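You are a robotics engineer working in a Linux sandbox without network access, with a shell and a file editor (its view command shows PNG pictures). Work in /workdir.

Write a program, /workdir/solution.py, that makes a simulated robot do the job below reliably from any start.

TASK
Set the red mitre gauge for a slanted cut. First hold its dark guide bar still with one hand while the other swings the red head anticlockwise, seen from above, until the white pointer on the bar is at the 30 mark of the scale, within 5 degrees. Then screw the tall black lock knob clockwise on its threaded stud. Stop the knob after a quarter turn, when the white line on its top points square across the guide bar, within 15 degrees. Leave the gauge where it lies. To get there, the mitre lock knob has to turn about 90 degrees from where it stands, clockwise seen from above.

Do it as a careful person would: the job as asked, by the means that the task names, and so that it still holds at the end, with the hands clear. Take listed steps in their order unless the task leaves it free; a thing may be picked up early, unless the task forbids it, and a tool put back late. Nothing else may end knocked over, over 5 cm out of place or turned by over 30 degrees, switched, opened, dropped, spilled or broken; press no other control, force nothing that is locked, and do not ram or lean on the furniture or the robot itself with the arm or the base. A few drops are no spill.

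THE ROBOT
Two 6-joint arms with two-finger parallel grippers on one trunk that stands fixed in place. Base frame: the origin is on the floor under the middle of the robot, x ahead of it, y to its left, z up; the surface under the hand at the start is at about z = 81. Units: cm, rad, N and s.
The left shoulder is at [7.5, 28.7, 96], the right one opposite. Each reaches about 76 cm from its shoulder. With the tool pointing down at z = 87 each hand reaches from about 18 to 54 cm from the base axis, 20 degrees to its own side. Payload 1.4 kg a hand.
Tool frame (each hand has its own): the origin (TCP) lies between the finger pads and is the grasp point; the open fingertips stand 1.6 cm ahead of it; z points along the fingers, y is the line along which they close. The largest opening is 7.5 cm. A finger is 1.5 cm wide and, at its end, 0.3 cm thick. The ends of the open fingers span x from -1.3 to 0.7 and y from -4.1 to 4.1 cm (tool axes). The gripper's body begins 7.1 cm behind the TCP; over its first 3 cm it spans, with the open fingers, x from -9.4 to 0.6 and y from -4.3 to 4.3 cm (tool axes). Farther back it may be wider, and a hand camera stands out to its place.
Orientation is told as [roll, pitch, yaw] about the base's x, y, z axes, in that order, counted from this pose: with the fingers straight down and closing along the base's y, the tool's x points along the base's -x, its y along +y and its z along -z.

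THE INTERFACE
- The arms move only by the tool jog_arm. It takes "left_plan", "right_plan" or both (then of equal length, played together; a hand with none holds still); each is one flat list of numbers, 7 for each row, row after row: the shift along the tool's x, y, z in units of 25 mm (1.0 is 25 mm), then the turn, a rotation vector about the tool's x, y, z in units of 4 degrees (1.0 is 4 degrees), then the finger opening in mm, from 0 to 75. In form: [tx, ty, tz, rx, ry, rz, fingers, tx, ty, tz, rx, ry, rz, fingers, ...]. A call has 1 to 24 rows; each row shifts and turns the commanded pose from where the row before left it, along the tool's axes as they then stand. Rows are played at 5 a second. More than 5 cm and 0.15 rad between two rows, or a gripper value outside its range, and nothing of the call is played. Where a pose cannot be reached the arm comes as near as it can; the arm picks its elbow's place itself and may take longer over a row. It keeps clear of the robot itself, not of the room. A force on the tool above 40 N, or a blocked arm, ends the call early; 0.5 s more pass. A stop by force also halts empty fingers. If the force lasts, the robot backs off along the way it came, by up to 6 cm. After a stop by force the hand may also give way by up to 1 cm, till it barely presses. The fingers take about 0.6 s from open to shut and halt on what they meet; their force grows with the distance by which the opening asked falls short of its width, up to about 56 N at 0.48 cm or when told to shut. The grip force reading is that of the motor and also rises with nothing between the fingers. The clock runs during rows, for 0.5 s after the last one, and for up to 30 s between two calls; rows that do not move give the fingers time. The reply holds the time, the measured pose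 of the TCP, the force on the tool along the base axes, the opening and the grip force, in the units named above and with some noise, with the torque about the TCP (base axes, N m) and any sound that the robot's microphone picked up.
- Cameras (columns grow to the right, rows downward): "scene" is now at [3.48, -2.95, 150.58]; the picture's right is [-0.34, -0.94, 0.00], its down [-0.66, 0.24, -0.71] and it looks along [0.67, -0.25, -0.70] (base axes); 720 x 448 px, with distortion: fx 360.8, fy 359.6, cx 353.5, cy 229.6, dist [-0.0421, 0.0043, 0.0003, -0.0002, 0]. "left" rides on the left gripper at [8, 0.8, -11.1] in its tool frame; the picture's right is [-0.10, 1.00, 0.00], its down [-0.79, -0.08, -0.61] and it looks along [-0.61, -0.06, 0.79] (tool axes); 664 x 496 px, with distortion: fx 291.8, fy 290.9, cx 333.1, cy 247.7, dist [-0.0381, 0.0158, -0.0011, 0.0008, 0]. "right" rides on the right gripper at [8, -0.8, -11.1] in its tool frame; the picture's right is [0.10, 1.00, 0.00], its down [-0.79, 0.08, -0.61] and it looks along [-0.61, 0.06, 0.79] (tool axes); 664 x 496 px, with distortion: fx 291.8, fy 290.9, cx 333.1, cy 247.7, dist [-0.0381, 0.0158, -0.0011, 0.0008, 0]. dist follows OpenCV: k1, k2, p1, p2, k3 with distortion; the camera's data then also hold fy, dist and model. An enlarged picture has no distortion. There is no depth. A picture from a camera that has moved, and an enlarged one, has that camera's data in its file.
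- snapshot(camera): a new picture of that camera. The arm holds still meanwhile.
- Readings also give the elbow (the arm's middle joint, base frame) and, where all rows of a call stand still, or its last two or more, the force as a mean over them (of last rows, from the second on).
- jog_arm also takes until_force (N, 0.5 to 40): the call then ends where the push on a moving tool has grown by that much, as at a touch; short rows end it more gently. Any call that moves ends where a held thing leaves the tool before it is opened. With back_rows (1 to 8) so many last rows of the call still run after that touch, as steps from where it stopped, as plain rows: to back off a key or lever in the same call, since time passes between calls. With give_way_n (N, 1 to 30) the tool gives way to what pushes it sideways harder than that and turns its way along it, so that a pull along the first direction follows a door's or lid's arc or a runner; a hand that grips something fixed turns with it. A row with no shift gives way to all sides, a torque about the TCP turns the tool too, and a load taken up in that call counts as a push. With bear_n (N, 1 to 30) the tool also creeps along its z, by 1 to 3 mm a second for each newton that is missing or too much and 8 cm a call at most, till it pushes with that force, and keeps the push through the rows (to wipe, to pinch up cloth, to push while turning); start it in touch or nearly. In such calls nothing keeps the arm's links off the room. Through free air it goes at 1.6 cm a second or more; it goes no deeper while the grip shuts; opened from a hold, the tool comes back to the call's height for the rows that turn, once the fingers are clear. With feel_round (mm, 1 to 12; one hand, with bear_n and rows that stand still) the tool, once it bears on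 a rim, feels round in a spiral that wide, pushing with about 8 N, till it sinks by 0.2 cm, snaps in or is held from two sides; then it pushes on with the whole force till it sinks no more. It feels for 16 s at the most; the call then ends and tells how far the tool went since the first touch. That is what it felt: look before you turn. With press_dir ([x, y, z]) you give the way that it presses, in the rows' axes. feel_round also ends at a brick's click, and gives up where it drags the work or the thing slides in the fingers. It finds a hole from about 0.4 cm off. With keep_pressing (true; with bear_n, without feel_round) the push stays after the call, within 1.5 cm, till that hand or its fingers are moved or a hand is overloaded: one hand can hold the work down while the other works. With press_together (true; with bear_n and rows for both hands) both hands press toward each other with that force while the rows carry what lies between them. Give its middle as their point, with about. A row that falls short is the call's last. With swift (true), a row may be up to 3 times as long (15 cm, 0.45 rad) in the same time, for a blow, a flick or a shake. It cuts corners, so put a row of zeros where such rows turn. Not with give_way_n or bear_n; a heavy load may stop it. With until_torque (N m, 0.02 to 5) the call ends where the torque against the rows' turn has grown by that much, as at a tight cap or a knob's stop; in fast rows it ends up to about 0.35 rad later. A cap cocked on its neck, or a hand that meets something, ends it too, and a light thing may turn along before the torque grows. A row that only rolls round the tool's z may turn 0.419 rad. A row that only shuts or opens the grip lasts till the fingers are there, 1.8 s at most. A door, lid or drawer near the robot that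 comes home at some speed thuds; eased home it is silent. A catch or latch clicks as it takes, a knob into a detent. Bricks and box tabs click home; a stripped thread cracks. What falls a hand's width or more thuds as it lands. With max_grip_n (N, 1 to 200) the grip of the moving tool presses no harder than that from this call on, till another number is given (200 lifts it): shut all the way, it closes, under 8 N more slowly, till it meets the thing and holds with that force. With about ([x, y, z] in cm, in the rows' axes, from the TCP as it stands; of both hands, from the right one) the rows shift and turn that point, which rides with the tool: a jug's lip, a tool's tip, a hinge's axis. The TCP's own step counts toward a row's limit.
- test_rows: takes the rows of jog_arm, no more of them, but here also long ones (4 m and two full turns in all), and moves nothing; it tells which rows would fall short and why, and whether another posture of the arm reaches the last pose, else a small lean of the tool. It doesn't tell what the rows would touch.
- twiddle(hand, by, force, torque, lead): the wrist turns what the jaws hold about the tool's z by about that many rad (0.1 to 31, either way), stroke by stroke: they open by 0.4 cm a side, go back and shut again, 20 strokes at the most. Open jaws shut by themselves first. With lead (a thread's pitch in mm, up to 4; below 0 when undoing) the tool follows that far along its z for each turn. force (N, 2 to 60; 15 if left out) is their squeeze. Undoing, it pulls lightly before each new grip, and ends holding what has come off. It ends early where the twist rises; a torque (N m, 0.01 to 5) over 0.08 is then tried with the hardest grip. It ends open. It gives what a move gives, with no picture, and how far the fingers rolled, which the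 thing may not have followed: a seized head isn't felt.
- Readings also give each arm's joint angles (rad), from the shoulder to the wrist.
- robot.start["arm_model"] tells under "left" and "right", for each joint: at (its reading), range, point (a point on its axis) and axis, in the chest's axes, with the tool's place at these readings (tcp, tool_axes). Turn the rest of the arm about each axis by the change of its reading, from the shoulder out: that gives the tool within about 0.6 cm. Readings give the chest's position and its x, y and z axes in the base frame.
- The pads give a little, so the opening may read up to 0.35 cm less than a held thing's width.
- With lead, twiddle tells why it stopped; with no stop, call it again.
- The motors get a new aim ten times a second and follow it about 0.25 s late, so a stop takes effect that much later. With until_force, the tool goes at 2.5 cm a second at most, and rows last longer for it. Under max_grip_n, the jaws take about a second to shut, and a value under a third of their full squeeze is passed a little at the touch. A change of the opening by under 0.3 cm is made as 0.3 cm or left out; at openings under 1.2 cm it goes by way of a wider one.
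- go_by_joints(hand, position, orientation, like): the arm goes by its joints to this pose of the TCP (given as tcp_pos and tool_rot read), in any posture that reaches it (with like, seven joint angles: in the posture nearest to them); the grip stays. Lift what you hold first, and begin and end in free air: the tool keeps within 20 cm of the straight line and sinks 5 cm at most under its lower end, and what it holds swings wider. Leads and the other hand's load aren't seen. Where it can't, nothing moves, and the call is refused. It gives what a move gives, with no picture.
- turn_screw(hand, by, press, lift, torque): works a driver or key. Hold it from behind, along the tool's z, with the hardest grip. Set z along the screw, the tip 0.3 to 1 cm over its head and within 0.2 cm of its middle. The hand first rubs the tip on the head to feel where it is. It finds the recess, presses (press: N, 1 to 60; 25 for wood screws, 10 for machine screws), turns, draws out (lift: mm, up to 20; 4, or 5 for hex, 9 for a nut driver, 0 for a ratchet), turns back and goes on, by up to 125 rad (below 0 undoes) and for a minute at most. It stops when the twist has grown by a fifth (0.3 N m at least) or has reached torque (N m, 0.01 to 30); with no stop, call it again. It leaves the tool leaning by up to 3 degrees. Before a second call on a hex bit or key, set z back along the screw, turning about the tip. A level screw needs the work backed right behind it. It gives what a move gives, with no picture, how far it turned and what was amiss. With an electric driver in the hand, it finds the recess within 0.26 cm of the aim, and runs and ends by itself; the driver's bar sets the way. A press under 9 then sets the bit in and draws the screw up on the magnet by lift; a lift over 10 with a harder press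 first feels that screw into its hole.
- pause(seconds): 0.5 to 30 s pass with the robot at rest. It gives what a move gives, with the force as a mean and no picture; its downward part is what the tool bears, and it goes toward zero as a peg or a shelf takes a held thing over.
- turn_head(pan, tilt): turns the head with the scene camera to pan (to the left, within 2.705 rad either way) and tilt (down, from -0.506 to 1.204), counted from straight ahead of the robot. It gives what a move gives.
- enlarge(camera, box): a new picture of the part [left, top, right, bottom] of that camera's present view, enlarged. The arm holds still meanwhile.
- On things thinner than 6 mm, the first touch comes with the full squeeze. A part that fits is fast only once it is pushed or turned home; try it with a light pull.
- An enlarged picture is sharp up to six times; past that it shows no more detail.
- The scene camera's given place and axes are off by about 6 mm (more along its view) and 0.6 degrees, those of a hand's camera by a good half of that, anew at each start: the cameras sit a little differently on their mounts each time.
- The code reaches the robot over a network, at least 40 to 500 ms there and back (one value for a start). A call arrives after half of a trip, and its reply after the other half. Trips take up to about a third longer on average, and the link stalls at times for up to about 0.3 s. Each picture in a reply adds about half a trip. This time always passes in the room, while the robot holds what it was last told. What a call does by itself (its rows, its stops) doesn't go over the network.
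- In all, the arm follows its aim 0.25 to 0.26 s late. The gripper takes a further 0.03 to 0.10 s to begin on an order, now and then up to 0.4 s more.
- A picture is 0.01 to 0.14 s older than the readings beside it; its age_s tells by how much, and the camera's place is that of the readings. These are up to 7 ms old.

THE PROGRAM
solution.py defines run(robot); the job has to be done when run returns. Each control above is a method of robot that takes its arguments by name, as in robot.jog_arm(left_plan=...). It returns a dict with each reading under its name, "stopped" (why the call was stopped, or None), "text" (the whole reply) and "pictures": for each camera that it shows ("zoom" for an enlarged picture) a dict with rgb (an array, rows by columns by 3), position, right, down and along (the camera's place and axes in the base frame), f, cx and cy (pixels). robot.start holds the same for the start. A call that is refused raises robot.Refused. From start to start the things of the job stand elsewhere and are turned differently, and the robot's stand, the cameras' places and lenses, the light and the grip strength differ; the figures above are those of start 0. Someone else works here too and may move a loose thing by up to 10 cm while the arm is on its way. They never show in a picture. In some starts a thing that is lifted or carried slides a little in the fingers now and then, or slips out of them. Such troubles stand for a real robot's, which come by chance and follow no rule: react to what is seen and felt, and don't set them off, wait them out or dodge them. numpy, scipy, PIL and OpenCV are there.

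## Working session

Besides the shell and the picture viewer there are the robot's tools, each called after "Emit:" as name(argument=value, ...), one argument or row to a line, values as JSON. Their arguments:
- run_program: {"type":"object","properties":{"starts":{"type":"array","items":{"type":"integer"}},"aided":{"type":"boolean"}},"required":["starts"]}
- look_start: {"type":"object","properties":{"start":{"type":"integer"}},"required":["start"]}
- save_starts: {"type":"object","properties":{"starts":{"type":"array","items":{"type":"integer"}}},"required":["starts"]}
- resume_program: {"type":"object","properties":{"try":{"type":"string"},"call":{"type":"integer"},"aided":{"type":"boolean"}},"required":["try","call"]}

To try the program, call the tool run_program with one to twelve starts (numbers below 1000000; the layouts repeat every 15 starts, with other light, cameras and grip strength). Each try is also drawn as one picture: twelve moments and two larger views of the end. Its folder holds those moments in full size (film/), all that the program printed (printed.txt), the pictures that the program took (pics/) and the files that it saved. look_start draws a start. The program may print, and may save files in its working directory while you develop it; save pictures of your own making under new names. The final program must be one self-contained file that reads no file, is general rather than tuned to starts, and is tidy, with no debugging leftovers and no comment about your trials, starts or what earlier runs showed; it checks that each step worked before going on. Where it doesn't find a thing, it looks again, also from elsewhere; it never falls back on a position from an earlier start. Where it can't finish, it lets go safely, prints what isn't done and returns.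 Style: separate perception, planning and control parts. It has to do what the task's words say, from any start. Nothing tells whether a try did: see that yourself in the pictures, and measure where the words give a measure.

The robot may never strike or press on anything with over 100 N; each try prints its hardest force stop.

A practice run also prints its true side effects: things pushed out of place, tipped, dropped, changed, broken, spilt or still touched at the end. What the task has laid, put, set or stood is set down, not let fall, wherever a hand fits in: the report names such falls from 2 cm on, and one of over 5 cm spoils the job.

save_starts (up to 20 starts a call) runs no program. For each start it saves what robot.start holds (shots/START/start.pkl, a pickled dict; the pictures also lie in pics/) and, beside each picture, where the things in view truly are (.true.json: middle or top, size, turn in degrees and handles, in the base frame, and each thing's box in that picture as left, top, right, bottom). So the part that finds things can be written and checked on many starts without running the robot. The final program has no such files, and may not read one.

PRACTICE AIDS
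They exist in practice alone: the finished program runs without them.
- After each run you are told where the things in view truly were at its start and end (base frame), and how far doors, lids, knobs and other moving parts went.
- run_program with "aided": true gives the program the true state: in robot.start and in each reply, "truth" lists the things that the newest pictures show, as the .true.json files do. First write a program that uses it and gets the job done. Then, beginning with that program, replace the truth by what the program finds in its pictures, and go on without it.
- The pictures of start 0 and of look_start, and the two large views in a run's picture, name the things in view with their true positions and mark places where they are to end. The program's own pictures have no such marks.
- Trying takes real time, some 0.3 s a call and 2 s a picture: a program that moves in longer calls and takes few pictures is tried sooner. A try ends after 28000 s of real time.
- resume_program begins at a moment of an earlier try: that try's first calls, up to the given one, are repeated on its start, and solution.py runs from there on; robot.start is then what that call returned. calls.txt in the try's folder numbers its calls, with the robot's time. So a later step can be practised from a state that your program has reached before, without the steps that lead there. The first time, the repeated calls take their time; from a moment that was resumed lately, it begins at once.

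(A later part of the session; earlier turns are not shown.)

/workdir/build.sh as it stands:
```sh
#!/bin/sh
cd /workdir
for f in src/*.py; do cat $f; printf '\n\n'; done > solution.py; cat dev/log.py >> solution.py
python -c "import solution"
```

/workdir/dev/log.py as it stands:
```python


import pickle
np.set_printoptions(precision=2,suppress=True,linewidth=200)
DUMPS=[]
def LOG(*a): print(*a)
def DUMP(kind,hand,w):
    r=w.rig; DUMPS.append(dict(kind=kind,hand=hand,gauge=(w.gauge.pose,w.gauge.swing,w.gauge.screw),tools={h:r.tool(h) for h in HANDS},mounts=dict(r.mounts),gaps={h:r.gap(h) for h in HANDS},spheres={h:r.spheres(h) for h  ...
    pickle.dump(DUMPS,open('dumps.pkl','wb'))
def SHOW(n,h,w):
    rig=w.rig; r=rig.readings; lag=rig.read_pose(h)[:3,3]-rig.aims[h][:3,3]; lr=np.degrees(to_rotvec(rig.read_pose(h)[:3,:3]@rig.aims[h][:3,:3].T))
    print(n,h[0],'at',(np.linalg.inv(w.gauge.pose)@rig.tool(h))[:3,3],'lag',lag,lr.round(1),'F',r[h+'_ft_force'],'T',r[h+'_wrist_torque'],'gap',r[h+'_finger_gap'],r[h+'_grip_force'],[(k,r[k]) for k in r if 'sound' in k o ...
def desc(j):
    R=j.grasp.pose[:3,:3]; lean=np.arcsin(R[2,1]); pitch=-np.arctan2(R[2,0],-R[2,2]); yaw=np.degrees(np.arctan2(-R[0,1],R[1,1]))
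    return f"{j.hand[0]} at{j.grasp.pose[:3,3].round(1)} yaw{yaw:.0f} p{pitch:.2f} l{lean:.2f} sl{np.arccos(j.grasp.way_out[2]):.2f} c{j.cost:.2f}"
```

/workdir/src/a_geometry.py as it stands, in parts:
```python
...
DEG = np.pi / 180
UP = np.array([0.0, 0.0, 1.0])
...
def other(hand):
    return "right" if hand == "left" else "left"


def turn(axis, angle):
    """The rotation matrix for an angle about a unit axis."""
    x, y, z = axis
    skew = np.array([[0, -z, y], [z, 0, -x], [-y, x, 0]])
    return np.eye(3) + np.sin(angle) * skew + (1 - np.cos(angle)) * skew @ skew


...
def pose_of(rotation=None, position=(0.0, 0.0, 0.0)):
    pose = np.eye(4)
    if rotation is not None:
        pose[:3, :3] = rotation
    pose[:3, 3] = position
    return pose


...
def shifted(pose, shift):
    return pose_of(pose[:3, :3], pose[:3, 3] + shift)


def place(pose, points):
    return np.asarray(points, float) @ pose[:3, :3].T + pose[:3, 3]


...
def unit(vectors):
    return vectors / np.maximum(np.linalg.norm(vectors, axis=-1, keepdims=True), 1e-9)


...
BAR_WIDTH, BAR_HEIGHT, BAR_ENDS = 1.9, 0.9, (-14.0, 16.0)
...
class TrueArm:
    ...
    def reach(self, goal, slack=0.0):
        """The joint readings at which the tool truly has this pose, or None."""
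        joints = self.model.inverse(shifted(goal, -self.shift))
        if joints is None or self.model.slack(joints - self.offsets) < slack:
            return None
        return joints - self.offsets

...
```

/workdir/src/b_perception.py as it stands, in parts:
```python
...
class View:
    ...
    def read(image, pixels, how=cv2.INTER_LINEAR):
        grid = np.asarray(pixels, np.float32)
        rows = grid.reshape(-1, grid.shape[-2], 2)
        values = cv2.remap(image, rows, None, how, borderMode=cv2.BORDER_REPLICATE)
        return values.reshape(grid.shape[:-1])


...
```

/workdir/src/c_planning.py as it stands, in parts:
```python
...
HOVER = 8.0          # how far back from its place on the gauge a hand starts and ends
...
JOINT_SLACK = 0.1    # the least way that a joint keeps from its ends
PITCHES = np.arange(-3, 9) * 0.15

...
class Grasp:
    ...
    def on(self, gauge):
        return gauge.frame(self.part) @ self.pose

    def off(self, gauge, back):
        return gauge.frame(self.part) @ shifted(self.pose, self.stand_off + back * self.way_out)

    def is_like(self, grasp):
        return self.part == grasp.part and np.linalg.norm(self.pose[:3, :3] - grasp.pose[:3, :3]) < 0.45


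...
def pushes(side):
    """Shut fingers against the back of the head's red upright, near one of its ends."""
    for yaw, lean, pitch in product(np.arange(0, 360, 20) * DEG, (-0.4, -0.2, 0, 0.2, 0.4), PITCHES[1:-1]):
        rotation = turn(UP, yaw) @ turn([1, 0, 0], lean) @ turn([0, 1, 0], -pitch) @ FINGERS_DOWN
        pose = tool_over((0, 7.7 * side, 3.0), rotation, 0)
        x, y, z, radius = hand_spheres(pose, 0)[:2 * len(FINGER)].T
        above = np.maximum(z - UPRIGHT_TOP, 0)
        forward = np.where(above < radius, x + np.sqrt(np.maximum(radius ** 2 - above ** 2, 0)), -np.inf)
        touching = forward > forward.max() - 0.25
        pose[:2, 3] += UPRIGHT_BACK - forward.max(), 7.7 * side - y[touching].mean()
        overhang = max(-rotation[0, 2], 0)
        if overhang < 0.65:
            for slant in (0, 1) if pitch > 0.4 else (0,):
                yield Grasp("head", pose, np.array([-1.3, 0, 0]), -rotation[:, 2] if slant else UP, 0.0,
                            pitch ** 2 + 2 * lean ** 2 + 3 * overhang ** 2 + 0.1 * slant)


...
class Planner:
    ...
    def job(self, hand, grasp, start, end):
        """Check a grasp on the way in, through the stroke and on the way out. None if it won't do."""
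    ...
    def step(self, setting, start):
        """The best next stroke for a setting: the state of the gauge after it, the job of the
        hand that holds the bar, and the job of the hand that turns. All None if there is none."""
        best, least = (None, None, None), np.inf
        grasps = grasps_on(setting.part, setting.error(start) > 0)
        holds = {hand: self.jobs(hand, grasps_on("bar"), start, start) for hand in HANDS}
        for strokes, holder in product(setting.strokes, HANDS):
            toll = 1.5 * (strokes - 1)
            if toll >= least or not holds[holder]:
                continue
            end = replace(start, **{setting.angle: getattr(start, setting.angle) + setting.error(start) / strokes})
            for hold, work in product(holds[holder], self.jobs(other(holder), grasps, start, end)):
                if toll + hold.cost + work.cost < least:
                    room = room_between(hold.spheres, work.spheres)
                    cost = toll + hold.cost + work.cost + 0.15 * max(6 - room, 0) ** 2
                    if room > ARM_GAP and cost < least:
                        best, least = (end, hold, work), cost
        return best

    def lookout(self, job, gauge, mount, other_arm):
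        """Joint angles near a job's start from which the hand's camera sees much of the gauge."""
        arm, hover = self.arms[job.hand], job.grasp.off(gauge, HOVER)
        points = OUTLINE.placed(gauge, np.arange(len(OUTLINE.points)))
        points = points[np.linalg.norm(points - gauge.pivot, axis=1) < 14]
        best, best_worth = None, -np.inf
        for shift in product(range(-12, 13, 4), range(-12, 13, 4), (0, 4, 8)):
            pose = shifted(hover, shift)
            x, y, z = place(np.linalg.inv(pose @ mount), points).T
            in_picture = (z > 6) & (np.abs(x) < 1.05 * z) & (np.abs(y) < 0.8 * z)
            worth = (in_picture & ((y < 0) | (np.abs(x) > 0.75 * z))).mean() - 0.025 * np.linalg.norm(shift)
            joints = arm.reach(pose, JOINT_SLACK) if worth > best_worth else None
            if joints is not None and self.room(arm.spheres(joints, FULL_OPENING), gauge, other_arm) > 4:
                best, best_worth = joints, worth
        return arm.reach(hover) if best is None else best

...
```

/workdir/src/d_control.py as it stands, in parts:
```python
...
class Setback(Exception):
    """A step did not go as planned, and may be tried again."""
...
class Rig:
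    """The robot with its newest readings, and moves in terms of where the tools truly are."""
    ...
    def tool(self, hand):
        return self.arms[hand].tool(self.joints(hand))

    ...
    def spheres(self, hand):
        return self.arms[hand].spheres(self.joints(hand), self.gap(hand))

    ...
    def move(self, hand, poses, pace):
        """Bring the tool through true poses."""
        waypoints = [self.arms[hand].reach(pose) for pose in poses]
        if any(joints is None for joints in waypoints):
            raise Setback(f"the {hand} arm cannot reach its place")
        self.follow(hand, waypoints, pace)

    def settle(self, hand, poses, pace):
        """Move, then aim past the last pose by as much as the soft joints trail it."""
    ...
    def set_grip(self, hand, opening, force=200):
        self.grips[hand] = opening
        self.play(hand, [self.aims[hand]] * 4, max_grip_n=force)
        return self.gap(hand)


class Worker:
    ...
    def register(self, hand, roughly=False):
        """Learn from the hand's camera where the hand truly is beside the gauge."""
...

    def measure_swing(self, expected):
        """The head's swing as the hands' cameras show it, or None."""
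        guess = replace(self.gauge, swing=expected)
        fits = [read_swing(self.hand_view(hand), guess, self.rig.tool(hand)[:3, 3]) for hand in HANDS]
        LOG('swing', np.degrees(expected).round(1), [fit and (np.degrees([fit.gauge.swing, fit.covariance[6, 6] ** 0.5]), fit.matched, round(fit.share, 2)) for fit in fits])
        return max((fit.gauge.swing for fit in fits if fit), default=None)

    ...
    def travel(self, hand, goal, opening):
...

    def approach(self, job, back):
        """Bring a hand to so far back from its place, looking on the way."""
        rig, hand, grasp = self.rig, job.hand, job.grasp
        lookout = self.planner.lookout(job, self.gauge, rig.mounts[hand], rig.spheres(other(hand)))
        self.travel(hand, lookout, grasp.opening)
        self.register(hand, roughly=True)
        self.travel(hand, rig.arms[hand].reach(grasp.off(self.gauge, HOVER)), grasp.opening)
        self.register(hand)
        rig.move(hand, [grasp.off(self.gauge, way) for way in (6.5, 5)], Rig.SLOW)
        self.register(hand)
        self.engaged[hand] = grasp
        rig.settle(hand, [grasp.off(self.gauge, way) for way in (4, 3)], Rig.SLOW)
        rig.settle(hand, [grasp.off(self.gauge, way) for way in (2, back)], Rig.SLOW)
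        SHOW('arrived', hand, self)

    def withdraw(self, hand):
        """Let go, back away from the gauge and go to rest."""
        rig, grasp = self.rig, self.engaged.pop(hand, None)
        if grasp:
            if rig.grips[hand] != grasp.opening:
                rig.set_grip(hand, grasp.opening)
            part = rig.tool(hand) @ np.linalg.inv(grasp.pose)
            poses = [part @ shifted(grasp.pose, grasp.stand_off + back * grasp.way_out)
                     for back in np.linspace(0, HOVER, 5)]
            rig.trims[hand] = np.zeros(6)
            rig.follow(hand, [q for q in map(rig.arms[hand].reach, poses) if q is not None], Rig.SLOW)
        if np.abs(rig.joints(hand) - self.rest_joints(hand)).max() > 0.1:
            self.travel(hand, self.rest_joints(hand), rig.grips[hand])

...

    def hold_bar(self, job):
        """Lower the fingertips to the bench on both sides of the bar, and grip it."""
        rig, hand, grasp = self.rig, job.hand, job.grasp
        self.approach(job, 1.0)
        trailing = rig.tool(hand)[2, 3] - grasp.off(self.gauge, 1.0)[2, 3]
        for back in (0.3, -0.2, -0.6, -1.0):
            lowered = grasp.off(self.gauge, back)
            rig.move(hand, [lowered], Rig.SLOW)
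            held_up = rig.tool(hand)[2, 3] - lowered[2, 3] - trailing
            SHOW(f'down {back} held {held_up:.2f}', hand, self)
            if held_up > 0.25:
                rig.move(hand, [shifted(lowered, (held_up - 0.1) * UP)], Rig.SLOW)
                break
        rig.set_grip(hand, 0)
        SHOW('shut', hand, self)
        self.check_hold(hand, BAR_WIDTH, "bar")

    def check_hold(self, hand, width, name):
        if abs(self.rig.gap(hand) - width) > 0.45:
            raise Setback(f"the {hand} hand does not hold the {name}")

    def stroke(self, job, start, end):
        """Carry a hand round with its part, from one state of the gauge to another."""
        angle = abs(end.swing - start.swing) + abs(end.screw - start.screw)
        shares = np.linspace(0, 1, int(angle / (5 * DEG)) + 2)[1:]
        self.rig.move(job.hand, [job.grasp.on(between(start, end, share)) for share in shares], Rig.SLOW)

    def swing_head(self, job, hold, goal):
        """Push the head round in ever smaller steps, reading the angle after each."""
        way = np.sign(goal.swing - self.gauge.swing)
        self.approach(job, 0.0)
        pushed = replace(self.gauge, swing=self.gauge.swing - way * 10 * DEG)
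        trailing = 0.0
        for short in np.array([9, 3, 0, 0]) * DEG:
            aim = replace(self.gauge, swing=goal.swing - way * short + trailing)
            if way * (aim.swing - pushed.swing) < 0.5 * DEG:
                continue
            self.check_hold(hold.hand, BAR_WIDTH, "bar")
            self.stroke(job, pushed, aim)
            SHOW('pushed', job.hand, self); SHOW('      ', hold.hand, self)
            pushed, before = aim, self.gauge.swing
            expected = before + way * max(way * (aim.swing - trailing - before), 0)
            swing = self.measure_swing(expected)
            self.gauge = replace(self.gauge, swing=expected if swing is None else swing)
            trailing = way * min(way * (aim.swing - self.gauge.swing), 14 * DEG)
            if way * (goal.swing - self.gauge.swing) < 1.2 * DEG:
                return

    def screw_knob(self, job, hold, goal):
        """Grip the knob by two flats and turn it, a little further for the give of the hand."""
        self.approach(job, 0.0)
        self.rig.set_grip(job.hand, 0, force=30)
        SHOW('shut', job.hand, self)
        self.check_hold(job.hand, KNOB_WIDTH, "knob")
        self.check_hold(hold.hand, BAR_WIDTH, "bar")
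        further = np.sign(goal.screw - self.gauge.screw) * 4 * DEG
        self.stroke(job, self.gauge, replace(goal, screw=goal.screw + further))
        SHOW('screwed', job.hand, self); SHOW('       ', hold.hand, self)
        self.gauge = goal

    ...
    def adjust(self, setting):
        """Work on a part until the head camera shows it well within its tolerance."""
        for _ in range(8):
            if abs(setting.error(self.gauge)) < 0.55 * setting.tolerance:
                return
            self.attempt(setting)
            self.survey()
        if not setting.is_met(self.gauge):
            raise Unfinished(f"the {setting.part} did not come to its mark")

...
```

```bash
cd /workdir && for s in 4 7; do echo == $s; grep "^plan\|^swing\|^surv\|^Start\|^rej\|^in pl\|^pushed" runs/010_start$s/printed.txt | cut -c1-190 | sed 's/np.float64//g; s/array//g; s/ T \[.*gap/ gap/'; done
```

```text
== 4
survey (([ 39.02, -21.59,  81.63]), ([-147.83,   -0.07]), 387, 165, (0.79)) -0.7920419955121518
plan head [30.   -0.79] r at[14.6 -0.   1.6] yaw180 p0.45 l0.00 sl0.00 c0.20 | l at[-1.6 -8.1  4.6] yaw80 p0.60 l-0.40 sl0.00 c0.99 room 5.2
pushed l at [ 1.02 -8.34  3.68] lag [ 0.19  0.21 -0.51] [0.6 0.3 0. ] F [4.8, -4.5, -1.7] gap 0.0 35.8 []
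swing 21.0 [(([13.38,  0.84]), 137, (0.73)), (([13.83,  1.28]), 129, (0.82))]
pushed l at [ 2.83 -7.89  3.54] lag [ 0.16  0.29 -0.64] [ 0.7  0.3 -0.1] F [2.3, -1.8, -0.4] gap 0.0 35.2 []
swing 27.0 [(([26.63,  0.88]), 133, (0.8)), (([25.82,  1.26]), 131, (0.86))]
pushed l at [ 3.27 -7.73  3.57] lag [ 0.14  0.33 -0.61] [ 0.7  0.2 -0.1] F [3.5, -4.1, -1.4] gap 0.0 35.5 []
swing 30.0 [(([29.86,  0.96]), 118, (0.75)), (([28.55,  1.13]), 133, (0.87))]
survey (([ 38.76, -21.43,  81.97]), ([-148.15,   28.12]), 511, 159, (0.91)) -0.27281431040694337
plan knob [28.12 44.86] r at[14.5 -0.   1.7] yaw180 p0.30 l0.00 sl0.00 c0.12 | l at[ 0.2 -0.6  8.1] yaw112 p0.90 l0.00 sl0.00 c0.84 room 5.4
survey (([ 38.87, -21.5 ,  81.98]), ([-148.82,   28.26]), 540, 159, (0.91)) 47.040417894676565
plan knob [28.26 90.  ] r at[14.5 -0.   1.7] yaw180 p0.30 l0.00 sl0.00 c0.12 | l at[ 0.6 -0.2  8.1] yaw158 p0.90 l0.00 sl0.90 c1.00 room 5.4
survey (([ 38.93, -21.54,  82.02]), ([-149.35,   28.4 ]), 542, 159, (0.92)) 93.30002554919879
== 7
survey (([48.27,  1.55, 80.68]), ([148.84,  -0.09]), 504, 131, (0.83)) -0.39054559194717064
plan head [14.96 -0.39] r at[10.5  0.1  1.7] yaw-0 p-0.00 l-0.10 sl0.10 c0.27 | l at[-1.9 -7.9  4.6] yaw160 p0.60 l-0.20 sl0.63 c2.15 room 2.7
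Starting the step again: the right hand does not hold the bar.
survey (([48.45,  1.83, 80.69]), ([147.51,   0.64]), 501, 135, (0.83)) -0.3015972201962837
plan head [15.32 -0.3 ] r at[14.5  0.2  1.9] yaw180 p0.30 l0.20 sl0.20 c1.09 | l at[-1.9 -7.9  4.6] yaw160 p0.60 l-0.20 sl0.63 c2.15 room 2.6
pushed l at [-1.28 -8.09  3.86] lag [ 0.09  0.08 -0.57] [ 0.   0.3 -0.3] F [12.6, -3.9, -0.8] gap 0.0 36.7 []
swing 6.3 [(([10.22,  0.77]), 132, (0.73)), (([9.78, 0.95]), 144, (0.97))]
pushed l at [-0.99 -8.02  3.82] lag [ 0.04 -0.   -0.61] [-0.1  0.5 -0.4] F [3.7, -1.0, -0.7] gap 0.0 36.6 []
swing 12.3 [(([11.96,  1.04]), 122, (0.68)), (([12.26,  0.97]), 143, (0.97))]
pushed l at [-0.58 -8.13  3.86] lag [ 0.09  0.06 -0.59] [ 0.1  0.3 -0.1] F [6.3, -1.3, -0.5] gap 0.0 36.2 []
swing 15.3 [(([14.17,  0.83]), 129, (0.69)), (([14.54,  0.96]), 142, (0.97))]
survey (([48.49,  1.86, 80.68]), ([147.39,  14.98]), 513, 136, (0.85)) 0.6359242463696257
plan head [30.    0.64] r at[14.8  0.1  1.8] yaw180 p0.60 l0.20 sl0.20 c1.36 | l at[-1.9 -7.6  4.6] yaw140 p0.60 l-0.20 sl0.63 c1.76 room 3.3
pushed l at [ 0.69 -7.83  3.65] lag [ 0.2   0.1  -0.55] [-0.3  0.2 -0.2] F [6.7, -1.6, -0.1] gap 0.0 36.5 []
swing 21.0 [(([23.86,  1.24]), 80, (0.7)), (([24.43,  0.68]), 172, (0.77))]
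pushed l at [ 1.14 -7.77  3.7 ] lag [ 0.1   0.15 -0.5 ] [-0.1  0.4 -0.4] F [7.2, -0.9, -0.8] gap 0.0 36.4 []
swing 27.0 [(([27.06,  1.16]), 83, (0.68)), (([27.56,  0.68]), 169, (0.76))]
pushed l at [ 1.45 -7.77  3.72] lag [ 0.15  0.19 -0.49] [-0.1  0.2 -0.1] F [10.9, -2.7, -1.1] gap 0.0 36.9 []
swing 30.0 [(([29.15,  1.09]), 88, (0.69)), (([30.  ,  0.71]), 164, (0.76))]
survey (([48.5 ,  1.93, 80.73]), ([147.17,  30.35]), 480, 133, (0.81)) -0.27573951025240856
plan knob [30.35 44.86] l at[14.6 -0.   1.6] yaw180 p0.45 l0.00 sl0.00 c0.20 | r at[-0.2  0.5  8.4] yaw-67 p0.75 l-0.10 sl0.10 c0.82 room 5.7
survey (([48.42,  1.77, 80.72]), ([147.08,  30.06]), 479, 132, (0.81)) 47.23412770857466
plan knob [30.06 90.  ] l at[14.6 -0.   1.6] yaw180 p0.45 l0.00 sl0.00 c0.20 | r at[-0.4  0.2  8.3] yaw-22 p0.60 l0.00 sl0.60 c0.58 room 6.4
survey (([48.41,  1.71, 80.73]), ([147.33,  29.87]), 482, 130, (0.81)) 90.94478312310886
```

```bash
cd /workdir && python - <<'E'
p='/workdir/src/d_control.py'; s=open(p).read()
a=s.index('    def approach(self'); b=s.index('    def withdraw(self')
s=s[:a]+'''    def approach(self, job):
        """Bring a hand to just above its place, looking on the way."""
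        rig, hand, grasp = self.rig, job.hand, job.grasp
        lookout = self.planner.lookout(job, self.gauge, rig.mounts[hand], rig.spheres(other(hand)))
        self.travel(hand, lookout, grasp.opening)
        self.register(hand, roughly=True)
        self.travel(hand, rig.arms[hand].reach(grasp.off(self.gauge, HOVER)), grasp.opening)
        self.register(hand)
        rig.move(hand, grasp.way(self.gauge, HOVER, 5), Rig.SLOW)
        self.register(hand)
        self.engaged[hand] = grasp

'''+s[b:]
a=s.index('    def hold_bar(self'); b=s.index('    def check_hold(self')
s=s[:a]+'''    def hold_bar(self, job):
        """Lower the fingertips to the bench on both sides of the bar, and grip it."""
        rig, hand, grasp = self.rig, job.hand, job.grasp
        self.approach(job)
        rig.settle(hand, grasp.way(self.gauge, 5, 2.5), Rig.SLOW)
        SHOW('arrived', hand, self)
        level, sinking = grasp.on(self.gauge)[2, 3], False
        rig.move(hand, grasp.way(self.gauge, 2.5, 1), Rig.SLOW)
        for depth in np.arange(0.4, 3.0, 0.4):
            before = rig.tool(hand)[2, 3]
            rig.move(hand, [shifted(grasp.off(self.gauge, 1), -depth * UP)], Rig.SLOW)
            height = rig.tool(hand)[2, 3]
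            SHOW(f'down {depth:.1f} height {height - level:.2f}', hand, self)
            if sinking and before - height < 0.12 and height - level < 0.6:
                break
            sinking = sinking or before - height > 0.2
        else:
            raise Setback(f"the {hand} fingers did not come down beside the bar")
        rig.move(hand, [shifted(grasp.off(self.gauge, 1), (0.3 - depth) * UP)], Rig.SLOW)
        rig.set_grip(hand, 0)
        SHOW('shut', hand, self)
        self.check_hold(hand, BAR_WIDTH, "bar")

'''+s[b:]
a=s.index('    def swing_head(self'); b=s.index('    def screw_knob(self')
s=s[:a]+'''    def swing_head(self, job, hold, goal):
        """Push the head round, each time by no more than the angle that the cameras show is left."""
        way = np.sign(goal.swing - self.gauge.swing)
        self.approach(job)
        self.rig.move(job.hand, job.grasp.way(self.gauge, 5, 0), Rig.SLOW)
        SHOW('arrived', job.hand, self)
        pushed = replace(self.gauge, swing=self.gauge.swing - way * STAND_OFF / PUSH_RADIUS)
        while way * (pushed.swing - goal.swing) < 14 * DEG:
            left = way * (goal.swing - self.gauge.swing)
            if left < 1.2 * DEG:
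                return
            aim = replace(pushed, swing=pushed.swing + way * max(0.85 * left, min(left, 3 * DEG)))
            self.check_hold(hold.hand, BAR_WIDTH, "bar")
            self.stroke(job, pushed, aim)
            SHOW('pushed', job.hand, self); SHOW('      ', hold.hand, self)
            pushed = aim
            expected = way * max(way * self.gauge.swing, way * aim.swing - 3 * DEG)
            swing = max(self.read_swings(expected), key=lambda swing: way * swing, default=expected)
            self.gauge = replace(self.gauge, swing=swing)
        raise Setback("the head does not follow the push")

'''+s[b:]
s=s.replace('''        self.approach(job, 0.0)
        self.rig.set_grip(job.hand, 0, force=30)''','''        self.approach(job)
        self.rig.settle(job.hand, job.grasp.way(self.gauge, 5, 3), Rig.SLOW)
        self.rig.settle(job.hand, job.grasp.way(self.gauge, 3, 0), Rig.SLOW)
        SHOW('arrived', job.hand, self)
        self.rig.set_grip(job.hand, 0, force=30)''')
s=s.replace('''    def measure_swing(self, expected):
        """The head's swing as the hands' cameras show it, or None."""''','''    def read_swings(self, expected):
        """The head's swing from each hand camera that shows it."""''')
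s=s.replace('''        return max((fit.gauge.swing for fit in fits if fit), default=None)''','''        return [fit.gauge.swing for fit in fits if fit]''')
s=s.replace("for _ in range(8):\n            if abs(setting","for _ in range(10):\n            if abs(setting")
open(p,'w').write(s)

p='/workdir/src/c_planning.py'; s=open(p).read()
s=s.replace('''    def is_like(self''','''    def way(self, gauge, first, last):
        return [self.off(gauge, back) for back in np.linspace(first, last, 4)[1:]]

    def is_like(self''')
s=s.replace("PITCHES = np","PUSH_RADIUS = 7.7    # how far from the pivot the head is pushed\nSTAND_OFF = 1.4      # how far behind the head the pushing fingers come down\nPITCHES = np")
s=s.replace("(0, 7.7 * side, 3.0)","(0, PUSH_RADIUS * side, 3.2)").replace("7.7 * side -","PUSH_RADIUS * side -").replace("np.array([-1.3, 0, 0])","np.array([-STAND_OFF, 0, 0])")
s=s.replace("toll = 1.5 * (strokes - 1)","toll = 2.0 * (strokes - 1)")
a=s.index('        best, best_worth = None'); b=s.index('            joints = arm.reach(pose, JOINT_SLACK) if worth')
s=s[:a]+'''        best, best_worth = None, -np.inf
        for tilt, *shift in product((0, 0.3, 0.6), range(-12, 13, 4), range(-12, 13, 4), (0, 4, 8)):
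            pose = shifted(hover @ pose_of(turn([0, 1, 0], tilt)), shift)
            camera = pose @ mount
            x, y, z = place(np.linalg.inv(camera), points).T
            in_picture = (z > 6) & (np.abs(x) < 1.05 * z) & (np.abs(y) < 0.8 * z)
            past_fingers = (y < 0) | (np.abs(x) > 0.75 * z)
            steepness = np.clip(unit(camera[:3, 3] - points)[:, 2] / 0.7, 0, 1)
            worth = (in_picture * past_fingers * steepness).mean() - 0.02 * np.linalg.norm(shift) - 0.3 * tilt
'''+s[b:]
open(p,'w').write(s)
E
./build.sh; cat > dev/sum.sh <<'E'
#!/bin/sh
for d in "$@"; do echo == $d; grep "^plan\|^swing\|^Start\|^Stop\|^rej\|^in pl\|one:\|Error" $d/printed.txt | cut -c1-170 | sed 's/np.float64//g; s/array//g; s/ T \[.*gap/ gap/'; done
E
chmod +x dev/sum.sh
```

```text
(no output)
```

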